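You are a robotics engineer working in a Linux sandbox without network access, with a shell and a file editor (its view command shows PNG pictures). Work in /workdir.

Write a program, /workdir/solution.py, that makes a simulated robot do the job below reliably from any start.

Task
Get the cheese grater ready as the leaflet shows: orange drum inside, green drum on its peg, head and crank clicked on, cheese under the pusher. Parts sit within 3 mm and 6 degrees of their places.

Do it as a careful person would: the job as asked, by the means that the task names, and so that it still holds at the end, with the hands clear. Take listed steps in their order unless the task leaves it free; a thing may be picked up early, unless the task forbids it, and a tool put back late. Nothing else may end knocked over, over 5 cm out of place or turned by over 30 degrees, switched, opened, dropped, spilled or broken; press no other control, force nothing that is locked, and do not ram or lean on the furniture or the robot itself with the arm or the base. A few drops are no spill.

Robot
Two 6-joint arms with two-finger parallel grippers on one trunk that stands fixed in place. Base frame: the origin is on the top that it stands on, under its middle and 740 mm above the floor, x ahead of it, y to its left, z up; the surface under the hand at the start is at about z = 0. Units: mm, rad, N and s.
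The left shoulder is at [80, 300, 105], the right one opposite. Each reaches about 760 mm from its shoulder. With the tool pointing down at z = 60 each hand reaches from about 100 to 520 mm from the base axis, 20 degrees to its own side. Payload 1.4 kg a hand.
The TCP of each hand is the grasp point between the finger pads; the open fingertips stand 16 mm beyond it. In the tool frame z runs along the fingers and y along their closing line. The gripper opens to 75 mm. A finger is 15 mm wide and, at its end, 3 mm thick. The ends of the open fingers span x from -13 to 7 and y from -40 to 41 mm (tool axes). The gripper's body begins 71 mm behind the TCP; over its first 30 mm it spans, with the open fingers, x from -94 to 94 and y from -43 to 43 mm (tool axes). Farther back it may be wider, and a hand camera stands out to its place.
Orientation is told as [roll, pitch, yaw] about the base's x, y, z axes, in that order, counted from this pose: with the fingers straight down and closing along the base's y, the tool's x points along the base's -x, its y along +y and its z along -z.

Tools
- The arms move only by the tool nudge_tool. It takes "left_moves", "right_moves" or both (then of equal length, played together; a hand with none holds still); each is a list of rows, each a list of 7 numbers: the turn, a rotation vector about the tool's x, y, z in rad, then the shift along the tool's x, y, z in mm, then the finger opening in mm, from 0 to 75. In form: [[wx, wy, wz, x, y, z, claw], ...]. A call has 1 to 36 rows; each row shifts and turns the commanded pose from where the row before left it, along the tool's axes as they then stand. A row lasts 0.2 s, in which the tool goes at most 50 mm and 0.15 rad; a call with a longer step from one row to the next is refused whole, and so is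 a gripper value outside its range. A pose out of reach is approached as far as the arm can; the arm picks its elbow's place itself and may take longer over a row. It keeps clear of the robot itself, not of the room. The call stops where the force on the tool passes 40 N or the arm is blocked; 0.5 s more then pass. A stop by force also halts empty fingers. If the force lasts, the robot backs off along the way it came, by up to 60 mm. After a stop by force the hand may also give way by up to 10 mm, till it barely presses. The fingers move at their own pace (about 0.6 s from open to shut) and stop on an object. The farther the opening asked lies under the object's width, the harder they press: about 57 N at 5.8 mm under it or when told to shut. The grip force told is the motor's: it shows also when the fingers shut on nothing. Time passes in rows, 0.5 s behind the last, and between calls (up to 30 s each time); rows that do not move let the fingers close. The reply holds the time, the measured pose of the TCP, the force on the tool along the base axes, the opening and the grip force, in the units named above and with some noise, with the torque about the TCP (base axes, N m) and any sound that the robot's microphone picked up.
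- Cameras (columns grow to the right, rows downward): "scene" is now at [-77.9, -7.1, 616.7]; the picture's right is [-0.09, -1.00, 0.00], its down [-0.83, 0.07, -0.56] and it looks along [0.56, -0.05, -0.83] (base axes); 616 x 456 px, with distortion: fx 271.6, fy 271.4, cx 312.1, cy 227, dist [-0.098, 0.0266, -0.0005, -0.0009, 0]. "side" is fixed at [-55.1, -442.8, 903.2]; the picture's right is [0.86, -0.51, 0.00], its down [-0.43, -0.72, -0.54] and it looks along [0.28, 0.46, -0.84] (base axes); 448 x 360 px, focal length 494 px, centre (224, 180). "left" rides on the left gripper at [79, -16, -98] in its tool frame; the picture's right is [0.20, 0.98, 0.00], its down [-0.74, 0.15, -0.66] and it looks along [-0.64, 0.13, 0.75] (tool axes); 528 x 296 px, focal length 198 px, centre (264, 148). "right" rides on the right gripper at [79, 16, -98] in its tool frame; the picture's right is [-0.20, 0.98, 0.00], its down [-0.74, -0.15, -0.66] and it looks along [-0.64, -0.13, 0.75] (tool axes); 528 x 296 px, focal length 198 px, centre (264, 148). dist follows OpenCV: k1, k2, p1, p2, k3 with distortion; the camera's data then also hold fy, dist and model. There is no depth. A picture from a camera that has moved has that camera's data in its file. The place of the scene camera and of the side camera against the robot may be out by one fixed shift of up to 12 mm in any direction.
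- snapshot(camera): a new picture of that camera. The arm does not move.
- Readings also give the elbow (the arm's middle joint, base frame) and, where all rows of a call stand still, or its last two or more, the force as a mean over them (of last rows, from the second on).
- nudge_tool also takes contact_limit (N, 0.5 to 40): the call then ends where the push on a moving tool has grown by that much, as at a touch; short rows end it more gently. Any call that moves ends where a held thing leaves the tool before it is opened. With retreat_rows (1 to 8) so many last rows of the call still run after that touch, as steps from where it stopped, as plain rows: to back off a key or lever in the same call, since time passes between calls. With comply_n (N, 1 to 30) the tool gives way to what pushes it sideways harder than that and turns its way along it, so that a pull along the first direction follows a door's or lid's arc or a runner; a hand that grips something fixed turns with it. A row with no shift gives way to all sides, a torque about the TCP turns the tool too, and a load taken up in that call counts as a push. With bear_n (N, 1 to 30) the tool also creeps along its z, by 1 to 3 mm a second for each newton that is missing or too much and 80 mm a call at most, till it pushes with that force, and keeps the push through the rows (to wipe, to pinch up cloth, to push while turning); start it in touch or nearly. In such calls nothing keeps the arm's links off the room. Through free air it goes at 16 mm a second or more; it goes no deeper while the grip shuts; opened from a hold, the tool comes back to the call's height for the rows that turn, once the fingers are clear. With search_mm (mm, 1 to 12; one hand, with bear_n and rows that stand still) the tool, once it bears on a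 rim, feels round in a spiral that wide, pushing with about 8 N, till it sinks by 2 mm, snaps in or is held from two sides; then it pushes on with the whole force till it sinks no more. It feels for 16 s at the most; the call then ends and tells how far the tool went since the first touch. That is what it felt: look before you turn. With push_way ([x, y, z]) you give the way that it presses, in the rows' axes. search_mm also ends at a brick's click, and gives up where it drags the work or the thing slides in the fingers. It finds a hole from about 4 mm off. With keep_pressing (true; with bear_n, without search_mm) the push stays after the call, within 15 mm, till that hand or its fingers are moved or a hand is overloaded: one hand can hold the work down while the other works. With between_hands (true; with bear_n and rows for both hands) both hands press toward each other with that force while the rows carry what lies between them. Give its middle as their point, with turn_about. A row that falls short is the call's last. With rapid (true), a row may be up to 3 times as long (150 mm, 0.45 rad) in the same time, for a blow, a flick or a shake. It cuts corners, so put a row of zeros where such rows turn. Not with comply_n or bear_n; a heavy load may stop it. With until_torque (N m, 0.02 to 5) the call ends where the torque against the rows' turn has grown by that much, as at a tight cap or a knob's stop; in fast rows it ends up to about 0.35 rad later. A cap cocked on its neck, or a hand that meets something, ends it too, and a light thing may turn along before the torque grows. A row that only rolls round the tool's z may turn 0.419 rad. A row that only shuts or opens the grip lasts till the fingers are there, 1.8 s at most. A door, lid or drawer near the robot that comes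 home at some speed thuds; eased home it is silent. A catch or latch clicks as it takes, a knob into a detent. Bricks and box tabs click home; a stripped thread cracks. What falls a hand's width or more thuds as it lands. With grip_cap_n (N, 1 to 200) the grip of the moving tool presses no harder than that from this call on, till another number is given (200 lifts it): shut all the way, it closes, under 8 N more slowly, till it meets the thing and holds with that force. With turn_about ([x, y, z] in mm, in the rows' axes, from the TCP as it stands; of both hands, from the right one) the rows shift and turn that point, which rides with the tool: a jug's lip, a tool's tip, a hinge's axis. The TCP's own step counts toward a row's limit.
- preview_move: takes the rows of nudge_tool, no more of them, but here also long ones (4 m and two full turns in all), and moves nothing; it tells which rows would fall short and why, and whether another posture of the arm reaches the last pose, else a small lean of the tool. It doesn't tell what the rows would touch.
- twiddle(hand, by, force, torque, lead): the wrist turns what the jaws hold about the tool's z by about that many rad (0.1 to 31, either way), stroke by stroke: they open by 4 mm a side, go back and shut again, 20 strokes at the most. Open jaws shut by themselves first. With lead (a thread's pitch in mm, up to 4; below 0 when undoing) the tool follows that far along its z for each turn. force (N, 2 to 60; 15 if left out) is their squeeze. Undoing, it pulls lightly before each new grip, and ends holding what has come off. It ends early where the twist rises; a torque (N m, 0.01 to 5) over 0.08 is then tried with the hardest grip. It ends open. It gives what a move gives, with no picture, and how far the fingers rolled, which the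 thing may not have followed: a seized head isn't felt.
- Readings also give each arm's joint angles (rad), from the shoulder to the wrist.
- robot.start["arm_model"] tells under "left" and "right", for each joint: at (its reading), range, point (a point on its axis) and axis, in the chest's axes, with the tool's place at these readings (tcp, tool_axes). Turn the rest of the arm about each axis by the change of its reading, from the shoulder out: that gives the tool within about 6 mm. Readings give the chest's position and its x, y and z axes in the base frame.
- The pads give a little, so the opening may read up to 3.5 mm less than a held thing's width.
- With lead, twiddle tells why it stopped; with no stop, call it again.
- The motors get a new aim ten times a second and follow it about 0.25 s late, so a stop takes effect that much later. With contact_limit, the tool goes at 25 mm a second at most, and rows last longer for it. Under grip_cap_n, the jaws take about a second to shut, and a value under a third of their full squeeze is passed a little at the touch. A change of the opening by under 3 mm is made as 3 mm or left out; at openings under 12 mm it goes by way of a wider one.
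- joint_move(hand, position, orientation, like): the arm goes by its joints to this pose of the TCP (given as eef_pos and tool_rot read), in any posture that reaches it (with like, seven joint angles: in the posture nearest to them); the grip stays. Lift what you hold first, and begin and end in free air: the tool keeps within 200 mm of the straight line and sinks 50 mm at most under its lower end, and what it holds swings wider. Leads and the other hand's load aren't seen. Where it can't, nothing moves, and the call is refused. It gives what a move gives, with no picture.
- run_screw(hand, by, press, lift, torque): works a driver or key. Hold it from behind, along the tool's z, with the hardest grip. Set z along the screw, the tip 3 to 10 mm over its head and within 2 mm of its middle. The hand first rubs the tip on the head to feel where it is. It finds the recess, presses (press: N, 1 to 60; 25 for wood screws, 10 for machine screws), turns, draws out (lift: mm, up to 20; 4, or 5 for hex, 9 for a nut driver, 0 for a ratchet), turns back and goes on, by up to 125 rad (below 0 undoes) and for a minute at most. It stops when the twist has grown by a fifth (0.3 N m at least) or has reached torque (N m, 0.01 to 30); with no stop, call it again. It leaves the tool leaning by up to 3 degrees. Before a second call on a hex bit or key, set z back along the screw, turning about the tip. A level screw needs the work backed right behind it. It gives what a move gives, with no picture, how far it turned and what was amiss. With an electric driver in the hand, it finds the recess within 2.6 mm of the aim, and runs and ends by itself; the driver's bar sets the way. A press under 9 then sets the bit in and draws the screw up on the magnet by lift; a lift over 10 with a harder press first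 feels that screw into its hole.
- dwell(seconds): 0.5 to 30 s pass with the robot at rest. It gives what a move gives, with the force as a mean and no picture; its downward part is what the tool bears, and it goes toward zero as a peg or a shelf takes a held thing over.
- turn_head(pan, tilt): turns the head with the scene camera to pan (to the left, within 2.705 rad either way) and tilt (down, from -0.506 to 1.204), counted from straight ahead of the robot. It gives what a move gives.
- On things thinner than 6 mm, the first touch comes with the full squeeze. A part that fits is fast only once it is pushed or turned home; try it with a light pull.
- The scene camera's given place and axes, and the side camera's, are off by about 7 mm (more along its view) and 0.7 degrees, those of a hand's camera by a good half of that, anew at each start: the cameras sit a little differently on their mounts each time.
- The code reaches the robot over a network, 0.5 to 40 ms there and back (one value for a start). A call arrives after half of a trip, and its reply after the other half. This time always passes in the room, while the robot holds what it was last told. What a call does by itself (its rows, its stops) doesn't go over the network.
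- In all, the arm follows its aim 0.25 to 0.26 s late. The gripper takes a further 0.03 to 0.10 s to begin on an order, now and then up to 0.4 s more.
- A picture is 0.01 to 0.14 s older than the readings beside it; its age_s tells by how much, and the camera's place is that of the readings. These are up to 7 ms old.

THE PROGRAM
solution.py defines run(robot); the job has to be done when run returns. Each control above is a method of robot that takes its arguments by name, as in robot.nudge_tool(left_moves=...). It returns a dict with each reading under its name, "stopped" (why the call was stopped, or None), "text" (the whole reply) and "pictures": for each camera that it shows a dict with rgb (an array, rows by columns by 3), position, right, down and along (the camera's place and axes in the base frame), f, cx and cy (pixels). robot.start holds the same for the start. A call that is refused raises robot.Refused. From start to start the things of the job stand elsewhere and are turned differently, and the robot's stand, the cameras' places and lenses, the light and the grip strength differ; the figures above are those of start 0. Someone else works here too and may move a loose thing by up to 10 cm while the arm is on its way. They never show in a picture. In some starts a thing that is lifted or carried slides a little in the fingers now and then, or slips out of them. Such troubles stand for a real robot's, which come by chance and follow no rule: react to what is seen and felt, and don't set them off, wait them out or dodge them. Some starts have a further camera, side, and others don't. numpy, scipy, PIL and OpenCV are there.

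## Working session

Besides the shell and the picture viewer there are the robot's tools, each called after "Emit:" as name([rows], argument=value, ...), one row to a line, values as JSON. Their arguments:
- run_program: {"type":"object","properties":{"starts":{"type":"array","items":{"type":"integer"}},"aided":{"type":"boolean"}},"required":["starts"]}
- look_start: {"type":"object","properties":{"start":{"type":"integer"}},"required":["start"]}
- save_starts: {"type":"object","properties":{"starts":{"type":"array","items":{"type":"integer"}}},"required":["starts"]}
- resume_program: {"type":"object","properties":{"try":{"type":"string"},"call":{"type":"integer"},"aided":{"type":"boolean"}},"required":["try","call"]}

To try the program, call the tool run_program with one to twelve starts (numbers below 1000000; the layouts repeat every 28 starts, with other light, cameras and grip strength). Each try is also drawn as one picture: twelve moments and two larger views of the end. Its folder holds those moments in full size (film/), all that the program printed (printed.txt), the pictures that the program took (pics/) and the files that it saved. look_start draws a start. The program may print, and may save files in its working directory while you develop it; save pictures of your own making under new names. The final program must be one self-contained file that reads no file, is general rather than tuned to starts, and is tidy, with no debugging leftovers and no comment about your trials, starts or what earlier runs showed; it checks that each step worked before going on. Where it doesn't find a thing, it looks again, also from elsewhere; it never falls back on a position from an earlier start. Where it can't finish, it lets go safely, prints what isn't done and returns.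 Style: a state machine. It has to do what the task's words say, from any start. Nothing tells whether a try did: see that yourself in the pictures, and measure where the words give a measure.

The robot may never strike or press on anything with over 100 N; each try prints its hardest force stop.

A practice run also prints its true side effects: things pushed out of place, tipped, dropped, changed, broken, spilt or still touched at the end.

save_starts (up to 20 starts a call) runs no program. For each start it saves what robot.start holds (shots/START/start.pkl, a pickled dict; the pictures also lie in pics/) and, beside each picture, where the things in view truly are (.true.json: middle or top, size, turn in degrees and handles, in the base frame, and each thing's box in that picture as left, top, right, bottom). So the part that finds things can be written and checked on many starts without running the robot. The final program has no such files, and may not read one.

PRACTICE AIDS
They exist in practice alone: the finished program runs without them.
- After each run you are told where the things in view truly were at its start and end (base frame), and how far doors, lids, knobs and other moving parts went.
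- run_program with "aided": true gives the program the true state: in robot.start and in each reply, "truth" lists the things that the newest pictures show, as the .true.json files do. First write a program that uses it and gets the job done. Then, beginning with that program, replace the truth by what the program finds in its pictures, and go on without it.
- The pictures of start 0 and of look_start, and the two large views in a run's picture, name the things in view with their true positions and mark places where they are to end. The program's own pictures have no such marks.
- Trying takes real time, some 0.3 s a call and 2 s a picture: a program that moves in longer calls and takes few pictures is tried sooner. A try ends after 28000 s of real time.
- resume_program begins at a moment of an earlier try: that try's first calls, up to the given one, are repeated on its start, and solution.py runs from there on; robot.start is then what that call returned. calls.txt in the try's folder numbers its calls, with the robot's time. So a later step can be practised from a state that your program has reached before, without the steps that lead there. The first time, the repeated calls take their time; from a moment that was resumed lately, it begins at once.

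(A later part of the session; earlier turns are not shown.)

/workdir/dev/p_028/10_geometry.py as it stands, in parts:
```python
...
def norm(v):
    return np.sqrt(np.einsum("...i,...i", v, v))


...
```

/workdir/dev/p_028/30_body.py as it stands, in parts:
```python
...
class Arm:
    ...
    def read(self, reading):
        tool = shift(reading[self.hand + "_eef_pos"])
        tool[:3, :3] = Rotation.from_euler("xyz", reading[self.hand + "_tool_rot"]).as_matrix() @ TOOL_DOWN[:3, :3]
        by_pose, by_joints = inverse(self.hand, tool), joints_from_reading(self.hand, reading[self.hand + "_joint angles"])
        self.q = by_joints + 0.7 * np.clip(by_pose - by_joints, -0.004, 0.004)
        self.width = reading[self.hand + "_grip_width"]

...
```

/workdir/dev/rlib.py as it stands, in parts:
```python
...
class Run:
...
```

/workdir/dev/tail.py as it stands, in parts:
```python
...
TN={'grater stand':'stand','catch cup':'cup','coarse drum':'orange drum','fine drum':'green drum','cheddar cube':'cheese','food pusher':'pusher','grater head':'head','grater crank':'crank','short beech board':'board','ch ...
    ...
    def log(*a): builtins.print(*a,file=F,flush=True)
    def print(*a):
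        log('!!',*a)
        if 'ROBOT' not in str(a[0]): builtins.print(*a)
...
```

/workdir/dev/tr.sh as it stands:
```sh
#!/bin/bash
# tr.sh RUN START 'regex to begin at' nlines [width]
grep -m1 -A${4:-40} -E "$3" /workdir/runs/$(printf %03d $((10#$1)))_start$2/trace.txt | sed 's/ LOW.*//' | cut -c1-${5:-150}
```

```bash
cd /workdir; for r in 025 026 027 028; do for d in runs/${r}_start*; do echo -n "${d##*/}: "; grep "END crank" $d/trace.txt | cut -c1-150; done; done
```

```text
025_start1:   END crank  aside(-0.0 0.0 -0.6) out 1.4 ang 0.5 TRUE(-0.4 -0.3 -2.1) err(-0.1 1.8 1.8) dyaw 78.3 tilt 90.1/90
025_start10:   END crank  aside(0.5 -0.1 -0.8) out 0.5 ang 1.2 TRUE(0.6 -0.3 -1.1) err(3.8 -0.9 0.7) dyaw -123.7 tilt 89.3/90
025_start11:   END crank  aside(0.4 -0.1 -0.6) out 0.4 ang 0.9 TRUE(-1.2 0.4 -2.1) err(3.0 -2.6 1.5) dyaw 24.0 tilt 90.4/90
025_start12:   END crank  aside(-0.0 0.0 -0.2) out 0.4 ang 1.9 TRUE(-1.2 -0.6 -1.1) err(1.0 4.4 1.0) dyaw 27.4 tilt 89.2/90
025_start13:   END crank  aside(0.7 -0.2 -0.6) out 0.6 ang 1.2 TRUE(-1.2 -0.6 -1.1) err(5.8 -0.4 1.7) dyaw -36.7 tilt 90.6/90
025_start14:   END crank  aside(-0.0 -0.0 -0.6) out 2.8 ang 3.9 TRUE(0.2 -0.2 -1.1) err(5.8 -2.1 3.9) dyaw -35.0 tilt 86.3/90
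025_start15:   END crank  aside(0.1 -0.0 0.3) out 2.1 ang 1.3 TRUE(-1.2 0.4 -1.1) err(-9.7 -0.8 2.7) dyaw -22.0 tilt 90.6/90
025_start16:   END crank  aside(-0.1 0.0 -0.6) out 1.9 ang 1.3 TRUE(-1.2 0.4 -1.1) err(0.3 1.6 2.1) dyaw -45.7 tilt 90.7/90
025_start18:   END crank  aside(-0.0 0.0 -0.9) out 1.2 ang 1.4 TRUE(1.0 0.1 -1.1) err(-1.0 -3.9 1.8) dyaw 13.4 tilt 90.5/90
025_start4:   END crank  aside(-0.1 0.0 -1.0) out 0.5 ang 2.2 TRUE(-0.4 -0.3 -1.1) err(4.5 -0.1 2.2) dyaw -78.4 tilt 87.7/90
025_start6:   END crank  aside(0.2 0.0 -0.7) out 1.0 ang 0.6 TRUE(-0.7 0.8 -2.1) err(-8.8 -1.0 0.4) dyaw -25.2 tilt 91.4/91
025_start7:   END crank  aside(0.6 -0.1 -0.7) out -0.2 ang 1.2 TRUE(1.0 0.1 -1.1) err(1.1 1.4 1.5) dyaw -42.4 tilt 88.6/90
026_start1:   END crank  aside(0.7 -0.1 -0.7) out 0.1 ang 1.0 TRUE(0.4 1.9 -2.1) err(2.2 0.6 0.6) dyaw 13.2 tilt 90.8/91
026_start12:   END crank  err(-2.7 4.0 1.5) dyaw 0.4 tilt 1.3/0
026_start16:   END crank  aside(0.1 -0.0 -0.5) out 0.9 ang 1.1 TRUE(-0.4 1.7 -1.1) err(-1.5 -1.1 3.8) dyaw 49.6 tilt 88.4/90
026_start19:   END crank  aside(0.2 -0.0 -0.8) out 0.2 ang 1.8 TRUE(0.6 0.7 -2.1) err(-8.4 -1.1 2.1) dyaw 47.6 tilt 90.3/91
026_start21:   END crank  aside(0.0 0.0 -0.7) out 0.9 ang 3.1 TRUE(-1.4 1.7 -4.1) err(-1.5 0.5 2.4) dyaw 27.1 tilt 90.0/92
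026_start22:   END crank  aside(0.1 -0.0 0.3) out -0.1 ang 1.2 TRUE(-0.6 -0.1 -1.1) err(-9.5 10.0 1.8) dyaw 26.6 tilt 89.9/91
026_start23:   END crank  aside(0.3 0.0 -0.7) out -0.9 ang 1.1 TRUE(0.4 2.2 -2.1) err(-1.5 -1.0 1.1) dyaw -33.0 tilt 90.2/91
026_start24:   END crank  aside(0.3 -0.0 -0.9) out -1.6 ang 1.7 TRUE(1.2 2.1 -2.1) err(6.0 1.0 1.7) dyaw -43.4 tilt 90.0/91
026_start25:   END crank  aside(0.4 -0.1 -0.8) out -0.2 ang 2.6 TRUE(0.8 1.4 -2.1) err(3.1 -1.7 1.7) dyaw -53.4 tilt 89.7/92
026_start26:   END crank  aside(-0.1 0.0 -0.8) out -0.2 ang 1.1 TRUE(-0.0 1.3 -2.1) err(-10.7 -2.2 1.5) dyaw -31.0 tilt 91.2/91
026_start27:   END crank  aside(-0.3 0.1 -0.7) out -0.4 ang 0.4 TRUE(-0.2 1.4 -2.1) err(-5.1 1.5 0.6) dyaw -17.8 tilt 91.5/91
026_start3:   END crank  aside(-0.3 0.1 -1.2) out 0.8 ang 2.1 TRUE(1.2 0.1 -2.1) err(5.7 7.6 1.0) dyaw -27.1 tilt 90.8/91
027_start12:   END crank  aside(-0.0 0.0 -0.2) out -0.8 ang 0.4 TRUE(-0.2 1.4 -1.1) err(-1.6 4.2 1.2) dyaw 69.4 tilt 90.1/90
027_start22:   END crank  aside(-0.0 0.0 -0.2) out 2.7 ang 1.0 TRUE(-0.0 0.1 -2.1) err(-2.3 3.4 2.5) dyaw 2.5 tilt 91.3/91
027_start28:   END crank  aside(-0.1 0.0 -0.4) out -1.8 ang 12.6 TRUE(-5.6 3.9 -0.1) err(0.7 -1.7 0.7) dyaw -2.1 tilt 90.7/90
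027_start30:   END crank  err(0.7 0.9 2.4) dyaw -0.1 tilt 1.1/0
027_start32:   END crank  aside(-0.0 0.0 -0.3) out 0.8 ang 0.4 TRUE(0.6 -0.3 -2.1) err(2.6 1.1 1.8) dyaw 40.6 tilt 90.5/90
027_start33:   END crank  aside(-0.0 0.0 -0.3) out 2.9 ang 0.7 TRUE(0.8 0.4 -1.1) err(-1.4 -1.3 1.0) dyaw 9.0 tilt 90.5/90
027_start35:   END crank  aside(-0.0 0.0 -0.1) out 0.5 ang 0.9 TRUE(-1.0 0.1 -1.1) err(-2.5 3.7 1.0) dyaw -34.7 tilt 90.3/90
027_start36:   END crank  aside(0.1 -0.0 0.1) out 0.1 ang 0.3 TRUE(-0.0 0.1 -2.1) err(-0.4 1.0 3.6) dyaw 133.5 tilt 90.0/90
027_start38:   END crank  aside(-0.0 0.0 -0.3) out 0.6 ang 0.8 TRUE(-1.4 -0.3 -2.1) err(-6.6 -0.7 1.8) dyaw 26.8 tilt 90.5/90
027_start41:   END crank  aside(-0.3 0.1 -0.8) out -0.4 ang 3.8 TRUE(-3.2 1.4 -1.1) err(3.6 1.3 1.5) dyaw -0.4 tilt 89.8/90
027_start51:   END crank  aside(0.0 -0.0 -0.0) out 0.1 ang 0.6 TRUE(-0.3 0.1 -2.1) err(0.3 0.1 2.5) dyaw 8.9 tilt 90.5/91
027_start55:   END crank  aside(-0.1 0.0 -0.6) out 0.8 ang 0.9 TRUE(-2.2 0.4 -1.1) err(-0.3 -3.0 2.3) dyaw -4.3 tilt 89.9/90
028_start29:   END crank  aside(-0.0 0.0 -0.1) out 0.2 ang 0.6 TRUE(0.8 -0.6 -1.1) err(-3.0 1.5 1.1) dyaw 11.0 tilt 90.2/90
028_start30:   END crank  aside(-0.2 0.0 -0.4) out -0.2 ang 0.9 TRUE(0.8 0.4 -1.1) err(-2.1 2.3 0.7) dyaw 40.6 tilt 90.2/90
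028_start31:   END crank  aside(0.0 -0.0 0.1) out -0.2 ang 1.9 TRUE(-0.2 0.4 -2.1) err(1.4 7.0 2.0) dyaw 3.8 tilt 90.3/90
028_start34:   END crank  aside(0.1 -0.0 -0.1) out 2.7 ang 2.5 TRUE(1.6 0.7 -2.1) err(-5.5 -6.1 3.4) dyaw -20.2 tilt 89.3/90
028_start37:   END crank  aside(0.0 0.0 -0.3) out 1.1 ang 0.3 TRUE(0.8 0.4 -1.1) err(-1.1 1.6 1.8) dyaw -31.0 tilt 90.3/90
028_start39:   END crank  aside(-0.1 0.0 -0.4) out 0.8 ang 0.2 TRUE(-0.4 0.7 -2.1) err(3.9 -3.0 1.6) dyaw -42.3 tilt 90.6/90
028_start40:   END crank  aside(-0.1 0.0 -0.4) out 1.3 ang 0.8 TRUE(-0.2 -0.6 -1.1) err(-7.2 2.8 1.7) dyaw 148.8 tilt 89.9/90
028_start42:   END crank  aside(-0.1 0.0 -0.4) out 0.8 ang 0.9 TRUE(0.6 0.7 -1.1) err(-0.4 -0.5 0.7) dyaw 31.1 tilt 90.4/90
028_start43:   END crank  aside(-0.0 0.0 -0.2) out 0.8 ang 0.1 TRUE(0.6 -0.3 -2.1) err(-8.3 2.5 1.3) dyaw 24.6 tilt 90.7/91
028_start45:   END crank  aside(-0.0 0.0 -0.3) out 0.7 ang 8.3 TRUE(5.0 0.2 -2.1) err(6.6 4.2 0.6) dyaw 0.5 tilt 91.4/92
028_start47:   END crank  aside(-0.0 0.0 -0.5) out 0.4 ang 0.9 TRUE(0.8 -0.6 -2.1) err(-4.0 -0.2 2.3) dyaw -48.1 tilt 89.9/90
028_start48:   END crank  aside(0.1 -0.0 -0.0) out 0.7 ang 2.5 TRUE(-0.0 0.1 -1.1) err(3.0 2.7 2.1) dyaw 11.3 tilt 89.7/90
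```

```bash
cd /workdir; bash dev/tr.sh 28 45 'TAKE.*crank .*seated=True' 75 170 | grep -v ' ft ' | grep -v '\] head'
```

```text
TAKE [266] t=429 cpu=63 crank right seated=True cost 5.3 w26 at(-3.2 -1.8 19.7) z(0.3 0.2 -0.9)->(0.2 0.9 -0.3) (229.3 -299.8 13.0)->(288.1 -101.3 156.7)
  [269] crank 0.77/91 err(8.6 3.1 0.5) dyaw -0.3 tilt 1.0/0
  [271] crank 0.78/85 err(8.7 3.1 0.7) dyaw -0.4 tilt 0.8/0
  [273] crank 0.83/92 err(8.7 3.1 0.8) dyaw -0.5 tilt 0.6/0
  [274] claw right 0 -> 24.9 force 57.9
  [276] crank 0.78/35 err(8.6 -3.1 2.4) dyaw -9.3 tilt 0.9/2
FIT [276] t=445 cpu=64
  [278] orange drum 0.81/185 aside(-0.1 0.0 -0.1) out -0.6 ang 0.5 TRUE(0.0 0.5 -1.7) err(7.9 2.9 1.8) dyaw 0.0 tilt 89.7/90
  [280] orange drum 0.80/256 aside(-0.2 -0.0 -0.0) out -0.6 ang 0.6 TRUE(0.0 0.5 -1.7) err(9.2 3.9 3.8) dyaw 0.0 tilt 87.6/90
  [281] claw left 0 -> 55.4 force 58.1
  [285] crank 0.77/35 aside(4.1 0.0 1.5) out 40.0 ang 2.8 TRUE(10.0 -38.8 1.9) err(2.4 1.8 1.7) dyaw -103.3 tilt 87.7/87
    line up
  [288] crank 0.74/34 aside(-0.6 0.0 1.2) out 26.0 ang 1.0 TRUE(5.0 -23.8 0.9) err(3.0 1.7 1.9) dyaw -39.2 tilt 89.5/90
  [291] crank 0.77/34 aside(-0.1 -0.0 -0.8) out 24.8 ang 0.3 TRUE(5.0 -22.8 -1.1) err(2.9 2.0 1.9) dyaw -110.8 tilt 89.6/90
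  [294] crank 0.74/34 aside(0.1 -0.0 -0.1) out 13.0 ang 0.5 TRUE(6.0 -10.8 -1.1) err(2.2 1.7 2.7) dyaw -111.0 tilt 89.3/90
  [297] crank 0.60/36 aside(0.8 0.0 -0.0) out 3.9 ang 0.6 TRUE(6.0 -1.8 -1.1) err(2.6 2.0 2.6) dyaw -136.1 tilt 89.6/90
  [301] crank 0.67/36 aside(0.5 0.0 0.0) out 3.1 ang 0.6 TRUE(5.0 -0.8 -1.1) err(2.4 1.8 2.6) dyaw -132.0 tilt 89.7/90
    push 2.5
  [305] crank 0.67/36 aside(0.2 0.0 -0.0) out 2.1 ang 0.5 TRUE(5.0 0.2 -1.1) err(1.9 1.8 2.6) dyaw -147.8 tilt 89.7/90
    push 6.0
  [309] crank 0.67/34 aside(0.3 0.0 0.0) out 0.9 ang 0.4 TRUE(5.0 1.2 -1.1) err(2.2 2.1 2.8) dyaw -130.5 tilt 89.6/90
    push 6.0
  [313] crank 0.64/35 aside(0.0 -0.0 -0.1) out -0.1 ang 0.5 TRUE(5.0 2.2 -1.1) err(1.9 2.1 2.6) dyaw -137.7 tilt 89.7/90
    push 10.9
  [317] crank 0.60/35 aside(0.1 -0.0 -0.2) out -0.5 ang 0.6 TRUE(4.0 3.2 -1.1) err(2.0 1.6 2.6) dyaw -133.0 tilt 89.7/90
    push 17.8
!!   [318] ROBOT None ['heard: snap']
  [320] crank 0.65/34 aside(0.2 0.0 0.3) out -1.6 ang 0.4 TRUE(4.0 4.2 -1.1) err(2.2 1.7 3.3) dyaw -129.8 tilt 89.5/90
RELEASE [321] t=526 cpu=72
  [323] claw right 30 -> 30.0 force 0.0
  [324] claw right 48 -> 47.9 force 0.0
  [328] orange drum 0.77/246 aside(-0.2 0.0 0.9) out -2.1 ang 0.6 TRUE(0.0 -0.5 -0.7) err(6.4 2.7 2.6) dyaw 0.0 tilt 89.3/91
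  [330] claw left 62 -> 62.4 force 0.1
  [331] claw left 75 -> 75.0 force 0.1
  [334] crank 0.50/98 aside(0.6 -0.0 0.0) out 2.7 ang 1.0 TRUE(4.0 0.2 -2.1) err(2.1 2.4 3.3) dyaw 163.8 tilt 90.3/91
CHOOSE [334] t=540 cpu=73
TAKE [334] t=540 cpu=73 cheese right seated=True cost 3.3 w36 at(7.7 0.0 37.4) z(0.6 -0.2 -0.8)->(0.8 0.0 -0.7) (460.6 -300.3 30.5)->(288.8 -60.5 183.3)
  [337] cheese 0.01/50 err(14.3 -72.5 0.3) dyaw -5.7 tilt 0.5/0
  [341] cheese 0.02/80 err(14.3 -72.4 0.3) dyaw -5.7 tilt 0.5/0
!! take: the cheese is not where it was
RECOVER [341] t=550 cpu=74
  [344] claw right 40 -> 39.9 force 0.0
  [345] claw right 58 -> 58.0 force 0.0
SURVEY [346] t=557 cpu=74
  [377] orange drum 0.86/362 aside(0.0 -0.0 0.1) out -0.8 ang 0.3 TRUE(0.0 0.5 -0.7) err(7.1 3.7 1.4) dyaw 0.0 tilt 90.1/91
  [377] cheese 0.03/217 err(13.8 -72.5 0.4) dyaw -5.7 tilt 0.5/0
  [377] cup 0.79/754 aside(0.2 0.3 -0.0) out 0.2 ang 0.3 TRUE(1.4 0.7 0.0) err(6.3 4.3 1.4) dyaw 0.0 tilt 0.2/0
  [377] crank 0.77/395 aside(0.3 0.0 -0.9) out 1.1 ang 8.0 TRUE(4.0 0.2 -2.1) err(7.4 4.1 1.6) dyaw -0.1 tilt 90.8/91
  [377] green drum 0.64/830 aside(0.4 0.1 -0.0) out 0.7 ang 0.3 TRUE(0.9 0.2 0.5) err(7.7 4.6 0.5) dyaw 0.0 tilt 0.7/0
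  [377] pusher 0.86/217 err(5.4 3.3 2.1) dyaw 2.0 tilt 84.8/85
```

```bash
cd /workdir; bash dev/tr.sh 27 28 'TAKE.*crank .*seated=True' 75 170 | grep -v ' ft ' | grep -v '\] head' | head -40; bash dev/tr.sh 27 41 'TAKE.*crank .*seated=True' 15 170 | grep -v ' ft ' | grep -v '\] head' | head -12; cd dev; RAW=1.3 python3 rlib.py 28 45 276:crank:70 294:crank:70
```

```text
TAKE [289] t=458 cpu=74 crank right seated=True cost 2.6 w26 at(-3.2 -1.8 19.7) z(0.2 -0.4 -0.9)->(0.4 0.8 -0.4) (183.3 -538.0 1.3)->(273.0 -148.9 157.4)
  [291] crank 0.79/103 err(2.9 -2.7 1.7) dyaw -0.4 tilt 0.4/0
  [293] crank 0.82/98 err(2.4 -2.8 1.7) dyaw -0.4 tilt 0.3/0
  [294] claw right 0 -> 24.8 force 57.2
  [296] crank 0.63/42 err(-1.0 -1.6 2.1) dyaw -6.2 tilt 0.7/1
FIT [296] t=468 cpu=74
  [298] orange drum 0.88/182 aside(-0.0 0.0 -0.1) out -0.4 ang 0.5 TRUE(-0.7 -0.5 -1.7) err(2.6 -1.9 2.0) dyaw 0.0 tilt 89.4/90
  [300] orange drum 0.76/264 aside(-0.0 0.0 -0.0) out -0.4 ang 0.6 TRUE(-0.7 -0.5 -1.7) err(2.6 -2.2 1.9) dyaw 0.0 tilt 89.5/90
  [302] orange drum 0.75/261 aside(-0.1 0.0 0.0) out -0.4 ang 0.7 TRUE(-0.7 -0.5 -1.7) err(2.6 -2.3 1.8) dyaw 0.0 tilt 89.5/90
  [303] claw left 0 -> 55.6 force 57.4
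  [306] crank 0.73/42 aside(0.2 -0.0 -1.5) out 41.9 ang 1.0 TRUE(-6.2 -39.6 -3.1) err(-2.5 -3.7 2.0) dyaw -156.9 tilt 89.6/90
    line up
  [309] crank 0.72/43 aside(-1.7 0.4 1.8) out 28.6 ang 0.7 TRUE(-4.2 -25.6 -0.1) err(-2.4 -4.2 2.2) dyaw 9.9 tilt 90.1/91
  [312] crank 0.73/43 aside(-0.7 0.2 0.4) out 26.6 ang 0.4 TRUE(-3.2 -23.6 -1.1) err(-2.2 -4.4 1.8) dyaw 65.4 tilt 90.3/92
  [315] crank 0.74/43 aside(-0.1 0.0 -1.5) out 14.5 ang 0.5 TRUE(-0.2 -12.6 -3.1) err(-1.8 -3.9 2.0) dyaw 166.0 tilt 90.0/91
  [318] crank 0.76/44 aside(0.1 -0.0 -0.1) out 3.9 ang 0.4 TRUE(2.8 -2.6 -2.1) err(-2.1 -3.6 2.4) dyaw 132.3 tilt 90.1/91
  [322] crank 0.74/46 aside(0.3 -0.1 0.1) out 1.6 ang 0.3 TRUE(2.8 -0.6 -2.1) err(-1.6 -3.3 2.6) dyaw 146.5 tilt 90.3/90
  [325] crank 0.70/46 aside(0.4 -0.1 0.2) out 1.0 ang 0.3 TRUE(2.8 -0.6 -2.1) err(-1.3 -2.7 2.8) dyaw 138.8 tilt 90.3/90
    push 2.5
  [329] crank 0.76/45 aside(0.2 -0.1 0.1) out -0.7 ang 0.2 TRUE(2.8 1.4 -2.1) err(-1.0 -3.1 2.7) dyaw 139.6 tilt 90.3/90
    push 2.5
  [333] crank 0.83/55 aside(-0.3 0.1 -0.3) out -1.0 ang 4.7 TRUE(2.8 1.4 -1.1) err(1.1 -3.7 1.7) dyaw -4.3 tilt 89.5/90
    push 6.0
  [337] crank 0.80/57 aside(-0.3 0.1 -0.1) out -1.0 ang 0.5 TRUE(-0.2 2.4 -2.1) err(1.4 -3.8 2.5) dyaw 57.8 tilt 90.0/90
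    push 10.9
  [341] crank 0.76/57 aside(-0.4 0.1 -0.1) out -0.8 ang 0.6 TRUE(-0.2 2.4 -2.1) err(1.3 -4.0 2.5) dyaw 34.5 tilt 90.1/90
    push 17.8
!!   [342] ROBOT None ['heard: snap']
  [344] crank 0.75/59 aside(-0.1 0.0 0.1) out -1.7 ang 0.8 TRUE(-0.2 2.4 -1.1) err(1.8 -3.3 1.8) dyaw -9.4 tilt 89.8/90
RELEASE [345] t=555 cpu=84
  [347] claw right 30 -> 29.8 force 0.0
  [348] claw right 48 -> 47.8 force 0.1
  [352] orange drum 0.73/243 aside(0.2 -0.0 0.1) out -2.1 ang 0.3 TRUE(0.3 -0.5 -0.7) err(1.1 -4.2 1.5) dyaw 0.0 tilt 90.3/91
  [354] claw left 62 -> 61.6 force 0.2
  [355] claw left 75 -> 74.6 force 0.2
  [358] crank 0.72/105 aside(0.2 -0.0 -0.3) out 1.8 ang 0.4 TRUE(-0.2 -0.6 -1.1) err(1.6 -3.3 1.1) dyaw 89.2 tilt 90.7/90
CHOOSE [358] t=570 cpu=86
TAKE [358] t=570 cpu=87 cheese left seated=False cost 4.9 w36 at(-3.4 0.0 40.4) z(-0.1 -0.3 -0.9)->(0.2 -0.3 -0.9) (154.0 -142.2 1.4)->(230.0 120.0 12.0)
  [361] cheese 0.89/57 err(1.0 -3.0 1.4) dyaw 0.2 tilt 0.3/90
  [363] cheese 0.89/78 err(1.0 -3.1 1.4) dyaw 0.2 tilt 0.3/90
TAKE [295] t=501 cpu=83 crank right seated=True cost 3.0 w26 at(-3.2 -1.8 19.7) z(-0.0 -0.4 -0.9)->(0.4 0.8 -0.3) (267.3 -317.5 13.4)->(261.8 -96.7 156.7)
  [299] crank 0.92/105 err(2.2 1.7 1.5) dyaw 0.5 tilt 0.7/0
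  [301] crank 0.89/129 err(2.2 1.8 1.6) dyaw 0.4 tilt 0.7/0
  [302] claw right 0 -> 24.7 force 49.5
  [304] crank 0.87/116 err(2.3 3.2 2.8) dyaw -1.2 tilt 3.7/1
FIT [304] t=521 cpu=85
  [306] orange drum 0.88/179 aside(-0.0 0.0 -0.1) out 0.2 ang 0.6 TRUE(0.3 0.5 -1.7) err(2.7 1.9 1.7) dyaw 0.0 tilt 89.9/90
  [308] orange drum 0.85/180 aside(-0.1 0.0 -0.1) out 0.2 ang 0.7 TRUE(0.3 0.5 -1.7) err(2.6 1.9 1.8) dyaw 0.0 tilt 89.8/90
  [310] orange drum 0.78/256 aside(-0.2 0.0 -0.1) out 0.1 ang 0.7 TRUE(0.3 0.5 -1.7) err(2.6 1.8 1.9) dyaw 0.0 tilt 89.8/90
  [312] orange drum 0.77/255 aside(-0.2 0.0 -0.1) out 0.1 ang 0.8 TRUE(0.3 0.5 -1.7) err(4.0 1.8 1.8) dyaw 0.0 tilt 89.8/90
  [313] claw left 0 -> 56.9 force 50.5
  [316] crank 0.73/115 aside(1.7 -0.4 0.6) out 43.6 ang 1.2 TRUE(-7.2 -40.6 -1.1) err(3.8 0.1 1.5) dyaw 12.6 tilt 90.9/94
```

View /workdir/dev/v.png

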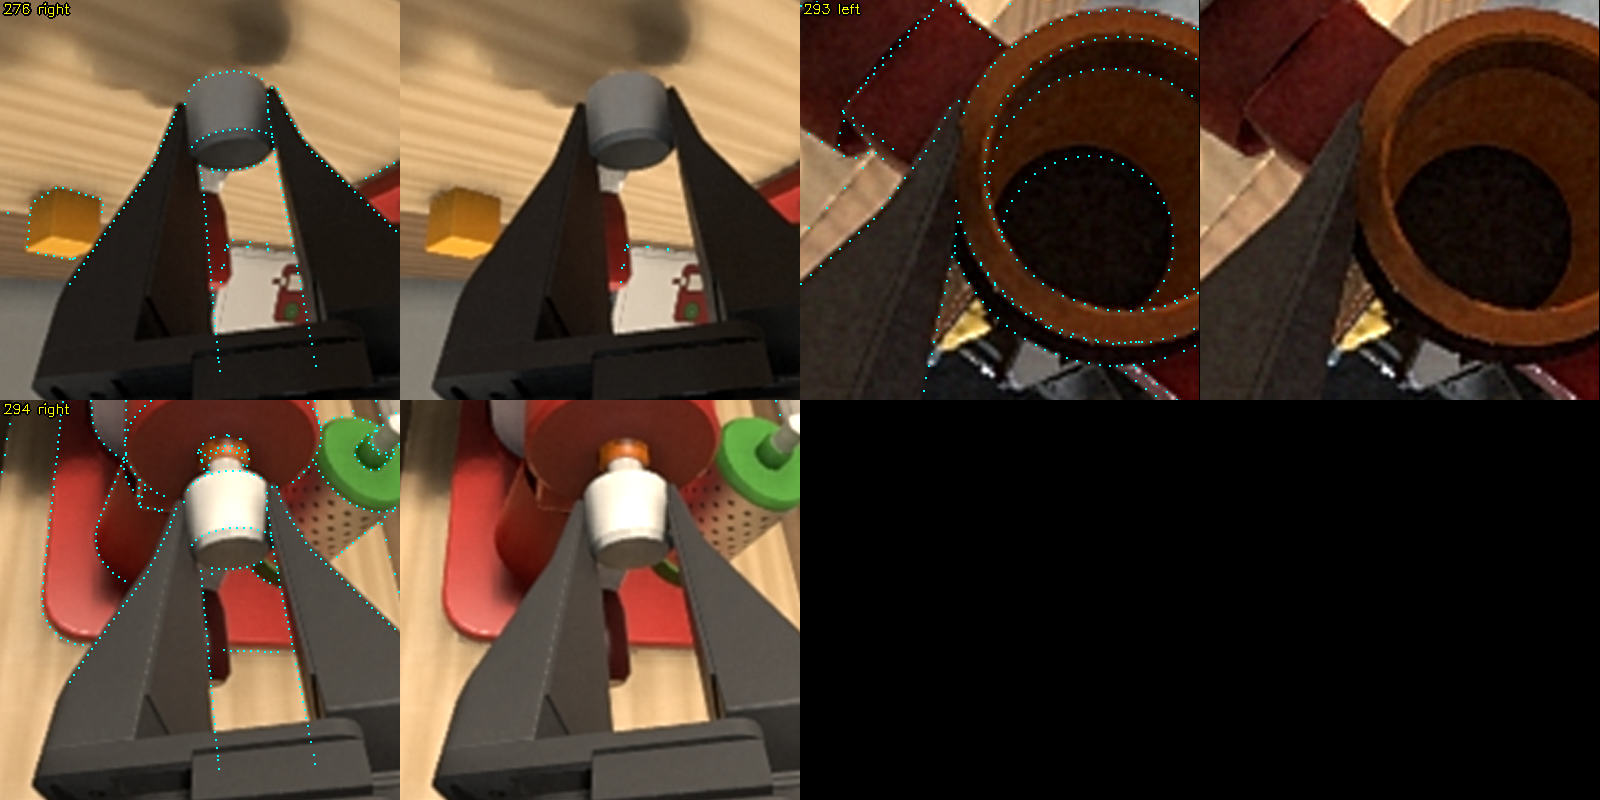

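```bash
cd /workdir/dev; cat > t.py <<'E'
from rlib import *
for run,s in ((27,28),(27,41),(28,45),(26,21)):
    R=Run(run,s); last=None
    L=open(R.dir+'/trace.txt').read()
    import re
    i0=int(re.findall(r'\[(\d+)\] ROBOT None \[.heard: snap',L)[-1])
    print(run,s,'snap',i0,[(m[0],m[1],m[2]) for m in re.findall(r'\n([A-Z_]+) \[(\d+)\] t=\d+ cpu=\d+ ?(\w*)',L) if int(m[1])>i0])
    for i,(n,kw,r) in enumerate(R.log):
        if i<i0: continue
        t={TN[t['name']]:t for t in r.get('truth') or [] if t['name'] in TN}
        if 'crank' in t and 'head' in t:
            d=tuple(np.array(t['crank']['centre'])-t['head']['centre'])
            if last is None or norm(np.subtract(d,last))>1.5: print('  ',i,n,np.array(d)); last=d
E
OMP_NUM_THREADS=1 python3 t.py
```

```text
27 28 snap 342 [('RELEASE', '345', ''), ('CHOOSE', '358', ''), ('TAKE', '358', 'cheese'), ('SET_ASIDE', '366', ''), ('RELEASE', '371', ''), ('CHOOSE', '377', ''), ('TAKE', '377', 'cheese'), ('FIT', '388', ''), ('RELEASE', '405', ''), ('CHOOSE', '411', ''), ('SURVEY', '411', ''), ('CHOOSE', '443', ''), ('TAKE', '443', 'pusher'), ('SET_ASIDE', '452', ''), ('RELEASE', '457', ''), ('CHOOSE', '463', ''), ('SURVEY', '463', ''), ('CHOOSE', '494', ''), ('TAKE', '494', 'green'), ('FIT', '503', ''), ('RELEASE', '526', ''), ('CHOOSE', '532', ''), ('TAKE', '532', 'pusher'), ('RECOVER', '539', ''), ('SURVEY', '544', ''), ('CHOOSE', '575', ''), ('TAKE', '575', 'pusher'), ('SET_ASIDE', '586', ''), ('RELEASE', '591', ''), ('CHOOSE', '597', ''), ('TAKE', '597', 'pusher'), ('FIT', '606', ''), ('RELEASE', '632', ''), ('CHOOSE', '638', ''), ('FINISH', '638', ''), ('REPORT', '640', '')]
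   342 nudge_tool [-16. -66. -44.]
   347 nudge_tool [-16. -68. -43.]
   350 nudge_tool [-16. -69. -45.]
   409 nudge_tool [-13. -67. -46.]
   412 nudge_tool [-21. -65. -43.]
   633 nudge_tool [-19. -65. -43.]
27 41 snap 378 [('RELEASE', '381', ''), ('CHOOSE', '394', ''), ('TAKE', '394', 'cheese'), ('FIT', '404', ''), ('RELEASE', '436', ''), ('CHOOSE', '442', ''), ('TAKE', '442', 'pusher'), ('FIT', '452', ''), ('RELEASE', '469', ''), ('CHOOSE', '475', ''), ('FINISH', '475', ''), ('REPORT', '477', '')]
   378 nudge_tool [-17. -66. -44.]
   386 nudge_tool [-16. -68. -43.]
   389 nudge_tool [-17. -67. -45.]
   463 nudge_tool [-19. -67. -44.]
28 45 snap 318 [('RELEASE', '321', ''), ('CHOOSE', '334', ''), ('TAKE', '334', 'cheese'), ('RECOVER', '341', ''), ('SURVEY', '346', ''), ('CHOOSE', '377', ''), ('TAKE', '377', 'cheese'), ('FIT', '389', ''), ('RELEASE', '412', ''), ('CHOOSE', '418', ''), ('TAKE', '418', 'pusher'), ('FIT', '428', ''), ('RELEASE', '448', ''), ('CHOOSE', '454', ''), ('FINISH', '454', ''), ('REPORT', '456', '')]
   318 nudge_tool [  4. -66. -44.]
   326 nudge_tool [  5. -70. -44.]
26 21 snap 341 [('RELEASE', '344', ''), ('CHOOSE', '357', ''), ('TAKE', '357', 'cheese'), ('FIT', '367', ''), ('RELEASE', '393', ''), ('CHOOSE', '399', ''), ('TAKE', '399', 'pusher'), ('FIT', '409', ''), ('RELEASE', '432', ''), ('CHOOSE', '438', ''), ('FINISH', '438', ''), ('REPORT', '440', '')]
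   341 nudge_tool [-17. -65. -45.]
   346 nudge_tool [-19. -66. -44.]
   349 nudge_tool [-15. -67. -47.]
   353 nudge_tool [-17. -66. -47.]
```

```bash
cd /workdir; bash dev/tr.sh 27 28 'TAKE \[377' 60 190 | grep -v ' ft ' | grep -v '\] head' ; grep -A14 'SURVEY \[463' runs/027_start28/trace.txt | cut -c1-170
```

```text
TAKE [377] t=606 cpu=90 cheese left seated=True cost 1.7 w36 at(-8.7 0.0 36.0) z(0.4 0.3 -0.9)->(0.8 -0.2 -0.5) (245.6 130.1 31.1)->(282.7 -110.1 183.0)
  [379] cheese 0.91/55 err(0.8 -2.1 1.2) dyaw 39.8 tilt 0.5/90
  [381] cheese 0.91/54 err(0.7 -2.1 1.2) dyaw 39.9 tilt 0.5/90
  [383] cheese 0.84/78 err(0.9 -2.1 1.0) dyaw 40.1 tilt 1.0/90
  [385] cheese 0.76/79 err(0.9 -2.1 0.9) dyaw 40.1 tilt 1.3/90
  [386] claw left 0 -> 36.0 force 2.3
  [388] cheese 0.90/77 err(1.8 -3.0 1.6) dyaw 15.4 tilt 1.5/90
FIT [388] t=622 cpu=91
  [392] cheese 0.93/113 aside(-0.1 -0.1 0.0) out 80.6 ang 1.5 TRUE(0.5 -1.6 80.0) err(2.9 -1.6 1.8) dyaw 0.0 tilt 1.7/2
    line up
  [395] cheese 0.96/114 aside(0.0 0.1 -0.0) out 67.4 ang 0.2 TRUE(0.5 -0.6 67.0) err(2.8 -1.8 1.7) dyaw 0.0 tilt 0.6/0
  [398] cheese 0.92/81 aside(-0.1 0.8 0.0) out 54.4 ang 0.3 TRUE(0.5 0.4 54.0) err(2.4 -1.9 1.8) dyaw -0.1 tilt 0.7/0
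  [401] cheese 0.84/55 aside(-0.3 1.2 0.0) out 40.6 ang 0.1 TRUE(0.5 0.4 40.0) err(2.0 -1.6 2.1) dyaw 0.0 tilt 0.5/0
  [404] cheese 0.84/46 aside(0.8 0.6 -0.0) out 35.7 ang 0.2 TRUE(1.5 0.4 35.0) err(1.9 -2.5 2.2) dyaw 0.1 tilt 0.2/0
RELEASE [405] t=646 cpu=94
  [407] claw left 40 -> 38.8 force 0.1
  [408] claw left 58 -> 39.6 force 0.1
  [411] cheese 0.00/0 aside(-0.1 0.2 0.0) out -2.2 ang 0.2 TRUE(-1.6 -0.5 0.0) err(45.8 -7.9 -1.7) dyaw -0.8 tilt 0.2/7
CHOOSE [411] t=656 cpu=95
SURVEY [411] t=656 cpu=95
!!   [412] ROBOT None ['heard: thud', 'heard: thud']
  [443] cheese 0.14/52 aside(-0.1 0.2 0.0) out -2.2 ang 0.2 TRUE(1.3 1.5 0.0) err(21.7 -157.9 -0.7) dyaw -1.8 tilt 0.1/5
  [443] cup 0.06/947 aside(0.2 -0.8 0.0) out 0.4 ang 0.3 TRUE(-0.5 -1.2 0.0) err(26.5 -157.2 1.9) dyaw 0.0 tilt 0.3/0
  [443] pusher 0.74/449 err(1.4 -1.3 1.0) dyaw 0.0 tilt 0.5/0
  [443] crank 0.04/436 aside(0.1 -0.0 -0.3) out 1.6 ang 0.2 TRUE(-7.6 3.9 -0.1) err(28.2 -161.8 1.5) dyaw 19.9 tilt 89.9/90
  [443] orange drum 0.05/453 aside(-0.0 0.0 -0.2) out -0.2 ang 0.5 TRUE(0.3 2.5 -0.7) err(22.7 -159.3 1.7) dyaw 0.0 tilt 89.3/90
  [443] stand 0.10/997 err(24.4 -158.3 1.5) dyaw -1.6 tilt 0.2/0
  [443] green drum 0.02/816 aside(0.0 -0.3 0.0) out 0.2 ang 0.2 TRUE(-67.4 -312.3 -50.5) err(90.7 152.3 52.1) dyaw 0.0 tilt 0.3/91
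CHOOSE [443] t=736 cpu=116
TAKE [443] t=736 cpu=117 pusher left seated=False cost 4.3 w52 at(0.0 1.4 61.8) z(0.3 0.1 -0.9)->(0.3 -0.2 -0.9) (366.1 243.7 12.8)->(305.0 -135.0 11.7)
  [445] pusher 0.79/98 err(1.3 -1.0 1.0) dyaw 0.1 tilt 0.5/0
  [447] pusher 0.92/136 err(1.3 -0.9 1.1) dyaw 0.1 tilt 0.5/0
  [449] pusher 0.91/137 err(1.3 -0.9 1.1) dyaw 0.1 tilt 0.5/0
  [450] claw left 0 -> 51.0 force 56.9
  [452] pusher 0.96/121 err(1.4 -0.9 1.4) dyaw 0.4 tilt 0.1/0
SET_ASIDE [452] t=764 cpu=118
  [454] pusher 0.65/121 err(1.9 -2.3 0.6) dyaw 0.4 tilt 0.2/0
  [456] pusher 0.79/122 err(1.4 -1.5 1.6) dyaw 1.0 tilt 0.3/0
RELEASE [457] t=776 cpu=119
  [459] claw left 56 -> 56.0 force 0.1
  [460] claw left 74 -> 74.0 force 0.1
  [463] pusher 0.83/135 err(0.7 -2.5 1.4) dyaw 0.1 tilt 0.3/0
CHOOSE [463] t=782 cpu=119
SURVEY [463] t=782 cpu=119
  [494] cheese 0.89/47 aside(-0.6 1.0 0.0) out 1.2 ang 3.4 TRUE(1.3 1.5 0.0) err(1.2 -3.0 2.3) dyaw 0.3 tilt 4.2/5
  [494] cup 0.82/831 aside(0.3 -1.1 -0.0) out 0.4 ang 0.5 TRUE(-0.5 -1.2 0.0) err(1.9 -1.5 2.3) dyaw 0.0 tilt 0.3/0
  [494] pusher 0.66/454 err(1.2 -2.7 1.1) dyaw -0.1 tilt 0.4/0
  [494] crank 0.77/373 aside(-0.1 0.0 -0.4) out -1.1 ang 12.5 TRUE(-6.6 3.9 -0.1) err(1.2 -2.8 1.3) dyaw -1.8 tilt 90.4/90
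  [494] orange drum 0.74/319 aside(-0.0 0.0 -0.2) out 1.3 ang 0.7 TRUE(0.3 2.5 -0.7) err(1.4 -2.9 1.2) dyaw 0.0 tilt 89.6/90
  [494] stand 0.87/990 err(1.7 -1.6 1.7) dyaw 0.3 tilt 0.4/0
  [494] green drum 0.07/896 aside(0.0 -0.2 -0.0) out 0.1 ang 0.2 TRUE(-67.4 -312.3 -50.5) err(69.5 310.5 51.9) dyaw 0.0 tilt 0.5/91
CHOOSE [494] t=856 cpu=130
TAKE [494] t=856 cpu=131 green drum right seated=True cost 2.1 w54 at(4.6 0.0 58.9) z(0.6 -0.3 -0.7)->(-0.4 0.6 -0.6) (334.6 -306.3 42.2)->(348.1 33.0 31.3)
  [496] green drum 0.73/207 err(0.9 -2.4 0.9) dyaw 0.0 tilt 91.7/91
SURVEY [463] t=782 cpu=119
  [494] cheese 0.89/47 aside(-0.6 1.0 0.0) out 1.2 ang 3.4 TRUE(1.3 1.5 0.0) err(1.2 -3.0 2.3) dyaw 0.3 tilt 4.2/5
  [494] cup 0.82/831 aside(0.3 -1.1 -0.0) out 0.4 ang 0.5 TRUE(-0.5 -1.2 0.0) err(1.9 -1.5 2.3) dyaw 0.0 tilt 0.3/0
  [494] pusher 0.66/454 err(1.2 -2.7 1.1) dyaw -0.1 tilt 0.4/0
  [494] crank 0.77/373 aside(-0.1 0.0 -0.4) out -1.1 ang 12.5 TRUE(-6.6 3.9 -0.1) err(1.2 -2.8 1.3) dyaw -1.8 tilt 90.4/90
  [494] orange drum 0.74/319 aside(-0.0 0.0 -0.2) out 1.3 ang 0.7 TRUE(0.3 2.5 -0.7) err(1.4 -2.9 1.2) dyaw 0.0 tilt 89.6/90
  [494] stand 0.87/990 err(1.7 -1.6 1.7) dyaw 0.3 tilt 0.4/0
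  [494] head 0.79/1523 aside(-0.2 0.2 0.0) out -0.7 ang 0.5 TRUE(0.9 -0.4 0.1) err(1.7 -1.8 1.2) dyaw 0.2 tilt 0.8/1
  [494] green drum 0.07/896 aside(0.0 -0.2 -0.0) out 0.1 ang 0.2 TRUE(-67.4 -312.3 -50.5) err(69.5 310.5 51.9) dyaw 0.0 tilt 0.5/91
CHOOSE [494] t=856 cpu=130
TAKE [494] t=856 cpu=131 green drum right seated=True cost 2.1 w54 at(4.6 0.0 58.9) z(0.6 -0.3 -0.7)->(-0.4 0.6 -0.6) (334.6 -306.3 42.2)->(348.1 33.0 31.3)
  [496] green drum 0.73/207 err(0.9 -2.4 0.9) dyaw 0.0 tilt 91.7/91
  [498] green drum 0.84/246 err(2.2 -3.0 0.9) dyaw 0.0 tilt 91.6/91
  [500] green drum 0.84/253 err(2.4 -3.1 0.8) dyaw 0.0 tilt 91.6/91
  [501] claw right 0 -> 52.4 force 57.0
```

```bash
cd /workdir/dev; cat > t.py <<'E'
from rlib import *
R=Run(27,28)
for i in range(402,415):
    n,kw,r=R.log[i]
    t={TN[t['name']]:t for t in r.get('truth') or [] if t['name'] in TN}
    print(i,n,{k:len(v) for k,v in kw.items() if 'moves' in k},r.get('left_eef_pos'),r.get('left_grip_width'),r.get('left_ft_force'),r.get('stopped'),[(k,t[k]['centre'],t[k]['tilt']) for k in ('stand','head') if k in t])
E
OMP_NUM_THREADS=1 python3 t.py; RAW=1.3 python3 rlib.py 27 28 404:cheese:50 411:head:110; grep -h "claw.* 58 -> " ../runs/02[3-8]*/trace.txt | awk '{print $6}' | sort -n | head -8
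```

```text
402 nudge_tool {'left_moves': 5} [272.6, -107.6, 259.9] 36.0 [0.1, -2.1, 1.5] None [('stand', [323.0, -77.0, 66.0], 0), ('head', [282.0, -101.0, 168.0], 0)]
403 snapshot {} None None None None [('stand', [323.0, -77.0, 66.0], 0), ('head', [282.0, -101.0, 168.0], 0)]
404 snapshot {} None None None None [('stand', [323.0, -77.0, 66.0], 0), ('head', [282.0, -101.0, 168.0], 0)]
405 nudge_tool {'left_moves': 2} [272.6, -108.2, 258.2] 36.0 [0.8, -2.1, 1.8] None [('stand', [323.0, -77.0, 66.0], 0), ('head', [282.0, -101.0, 168.0], 0)]
406 nudge_tool {'left_moves': 2} [272.8, -108.6, 255.7] 36.0 [-0.3, -1.3, 0.7] None [('stand', [323.0, -77.0, 66.0], 0), ('head', [282.0, -101.0, 168.0], 0)]
407 nudge_tool {'left_moves': 3} [272.7, -108.6, 255.8] 38.8 [0.5, -0.5, -1.2] None [('stand', [323.0, -77.0, 66.0], 0), ('head', [282.0, -101.0, 168.0], 0)]
408 nudge_tool {'left_moves': 3} [272.6, -108.6, 255.8] 39.6 [-0.7, -0.3, -0.4] None [('stand', [323.0, -77.0, 66.0], 0), ('head', [282.0, -101.0, 168.0], 0)]
409 nudge_tool {'left_moves': 8} [228.5, -104.6, 257.5] 39.6 [4.1, 3.8, -10.2] None [('stand', [284.0, -69.0, 66.0], 0), ('head', [240.0, -95.0, 169.0], 2)]
410 snapshot {} None None None None [('stand', [284.0, -69.0, 66.0], 0), ('head', [240.0, -95.0, 169.0], 2)]
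411 snapshot {} None None None None [('stand', [284.0, -69.0, 66.0], 0), ('head', [240.0, -95.0, 169.0], 2)]
412 nudge_tool {'left_moves': 30} [225.9, 333.4, 290.7] 57.6 [0.2, -2.7, 2.9] None [('stand', [301.0, 79.0, 66.0], 0), ('head', [261.0, 53.0, 168.0], 1)]
413 nudge_tool {'right_moves': 18} [226.0, 333.5, 290.3] 57.6 [0.1, -1.3, 2.0] None [('stand', [301.0, 79.0, 66.0], 0), ('head', [261.0, 53.0, 168.0], 1)]
414 nudge_tool {'left_moves': 29} [458.1, 225.8, 231.8] 74.8 [-2.1, -0.2, -1.2] None [('stand', [301.0, 79.0, 66.0], 0), ('head', [261.0, 53.0, 168.0], 1)]
39.6
41.2
57.4
57.4
57.4
57.5
57.5
57.5
```

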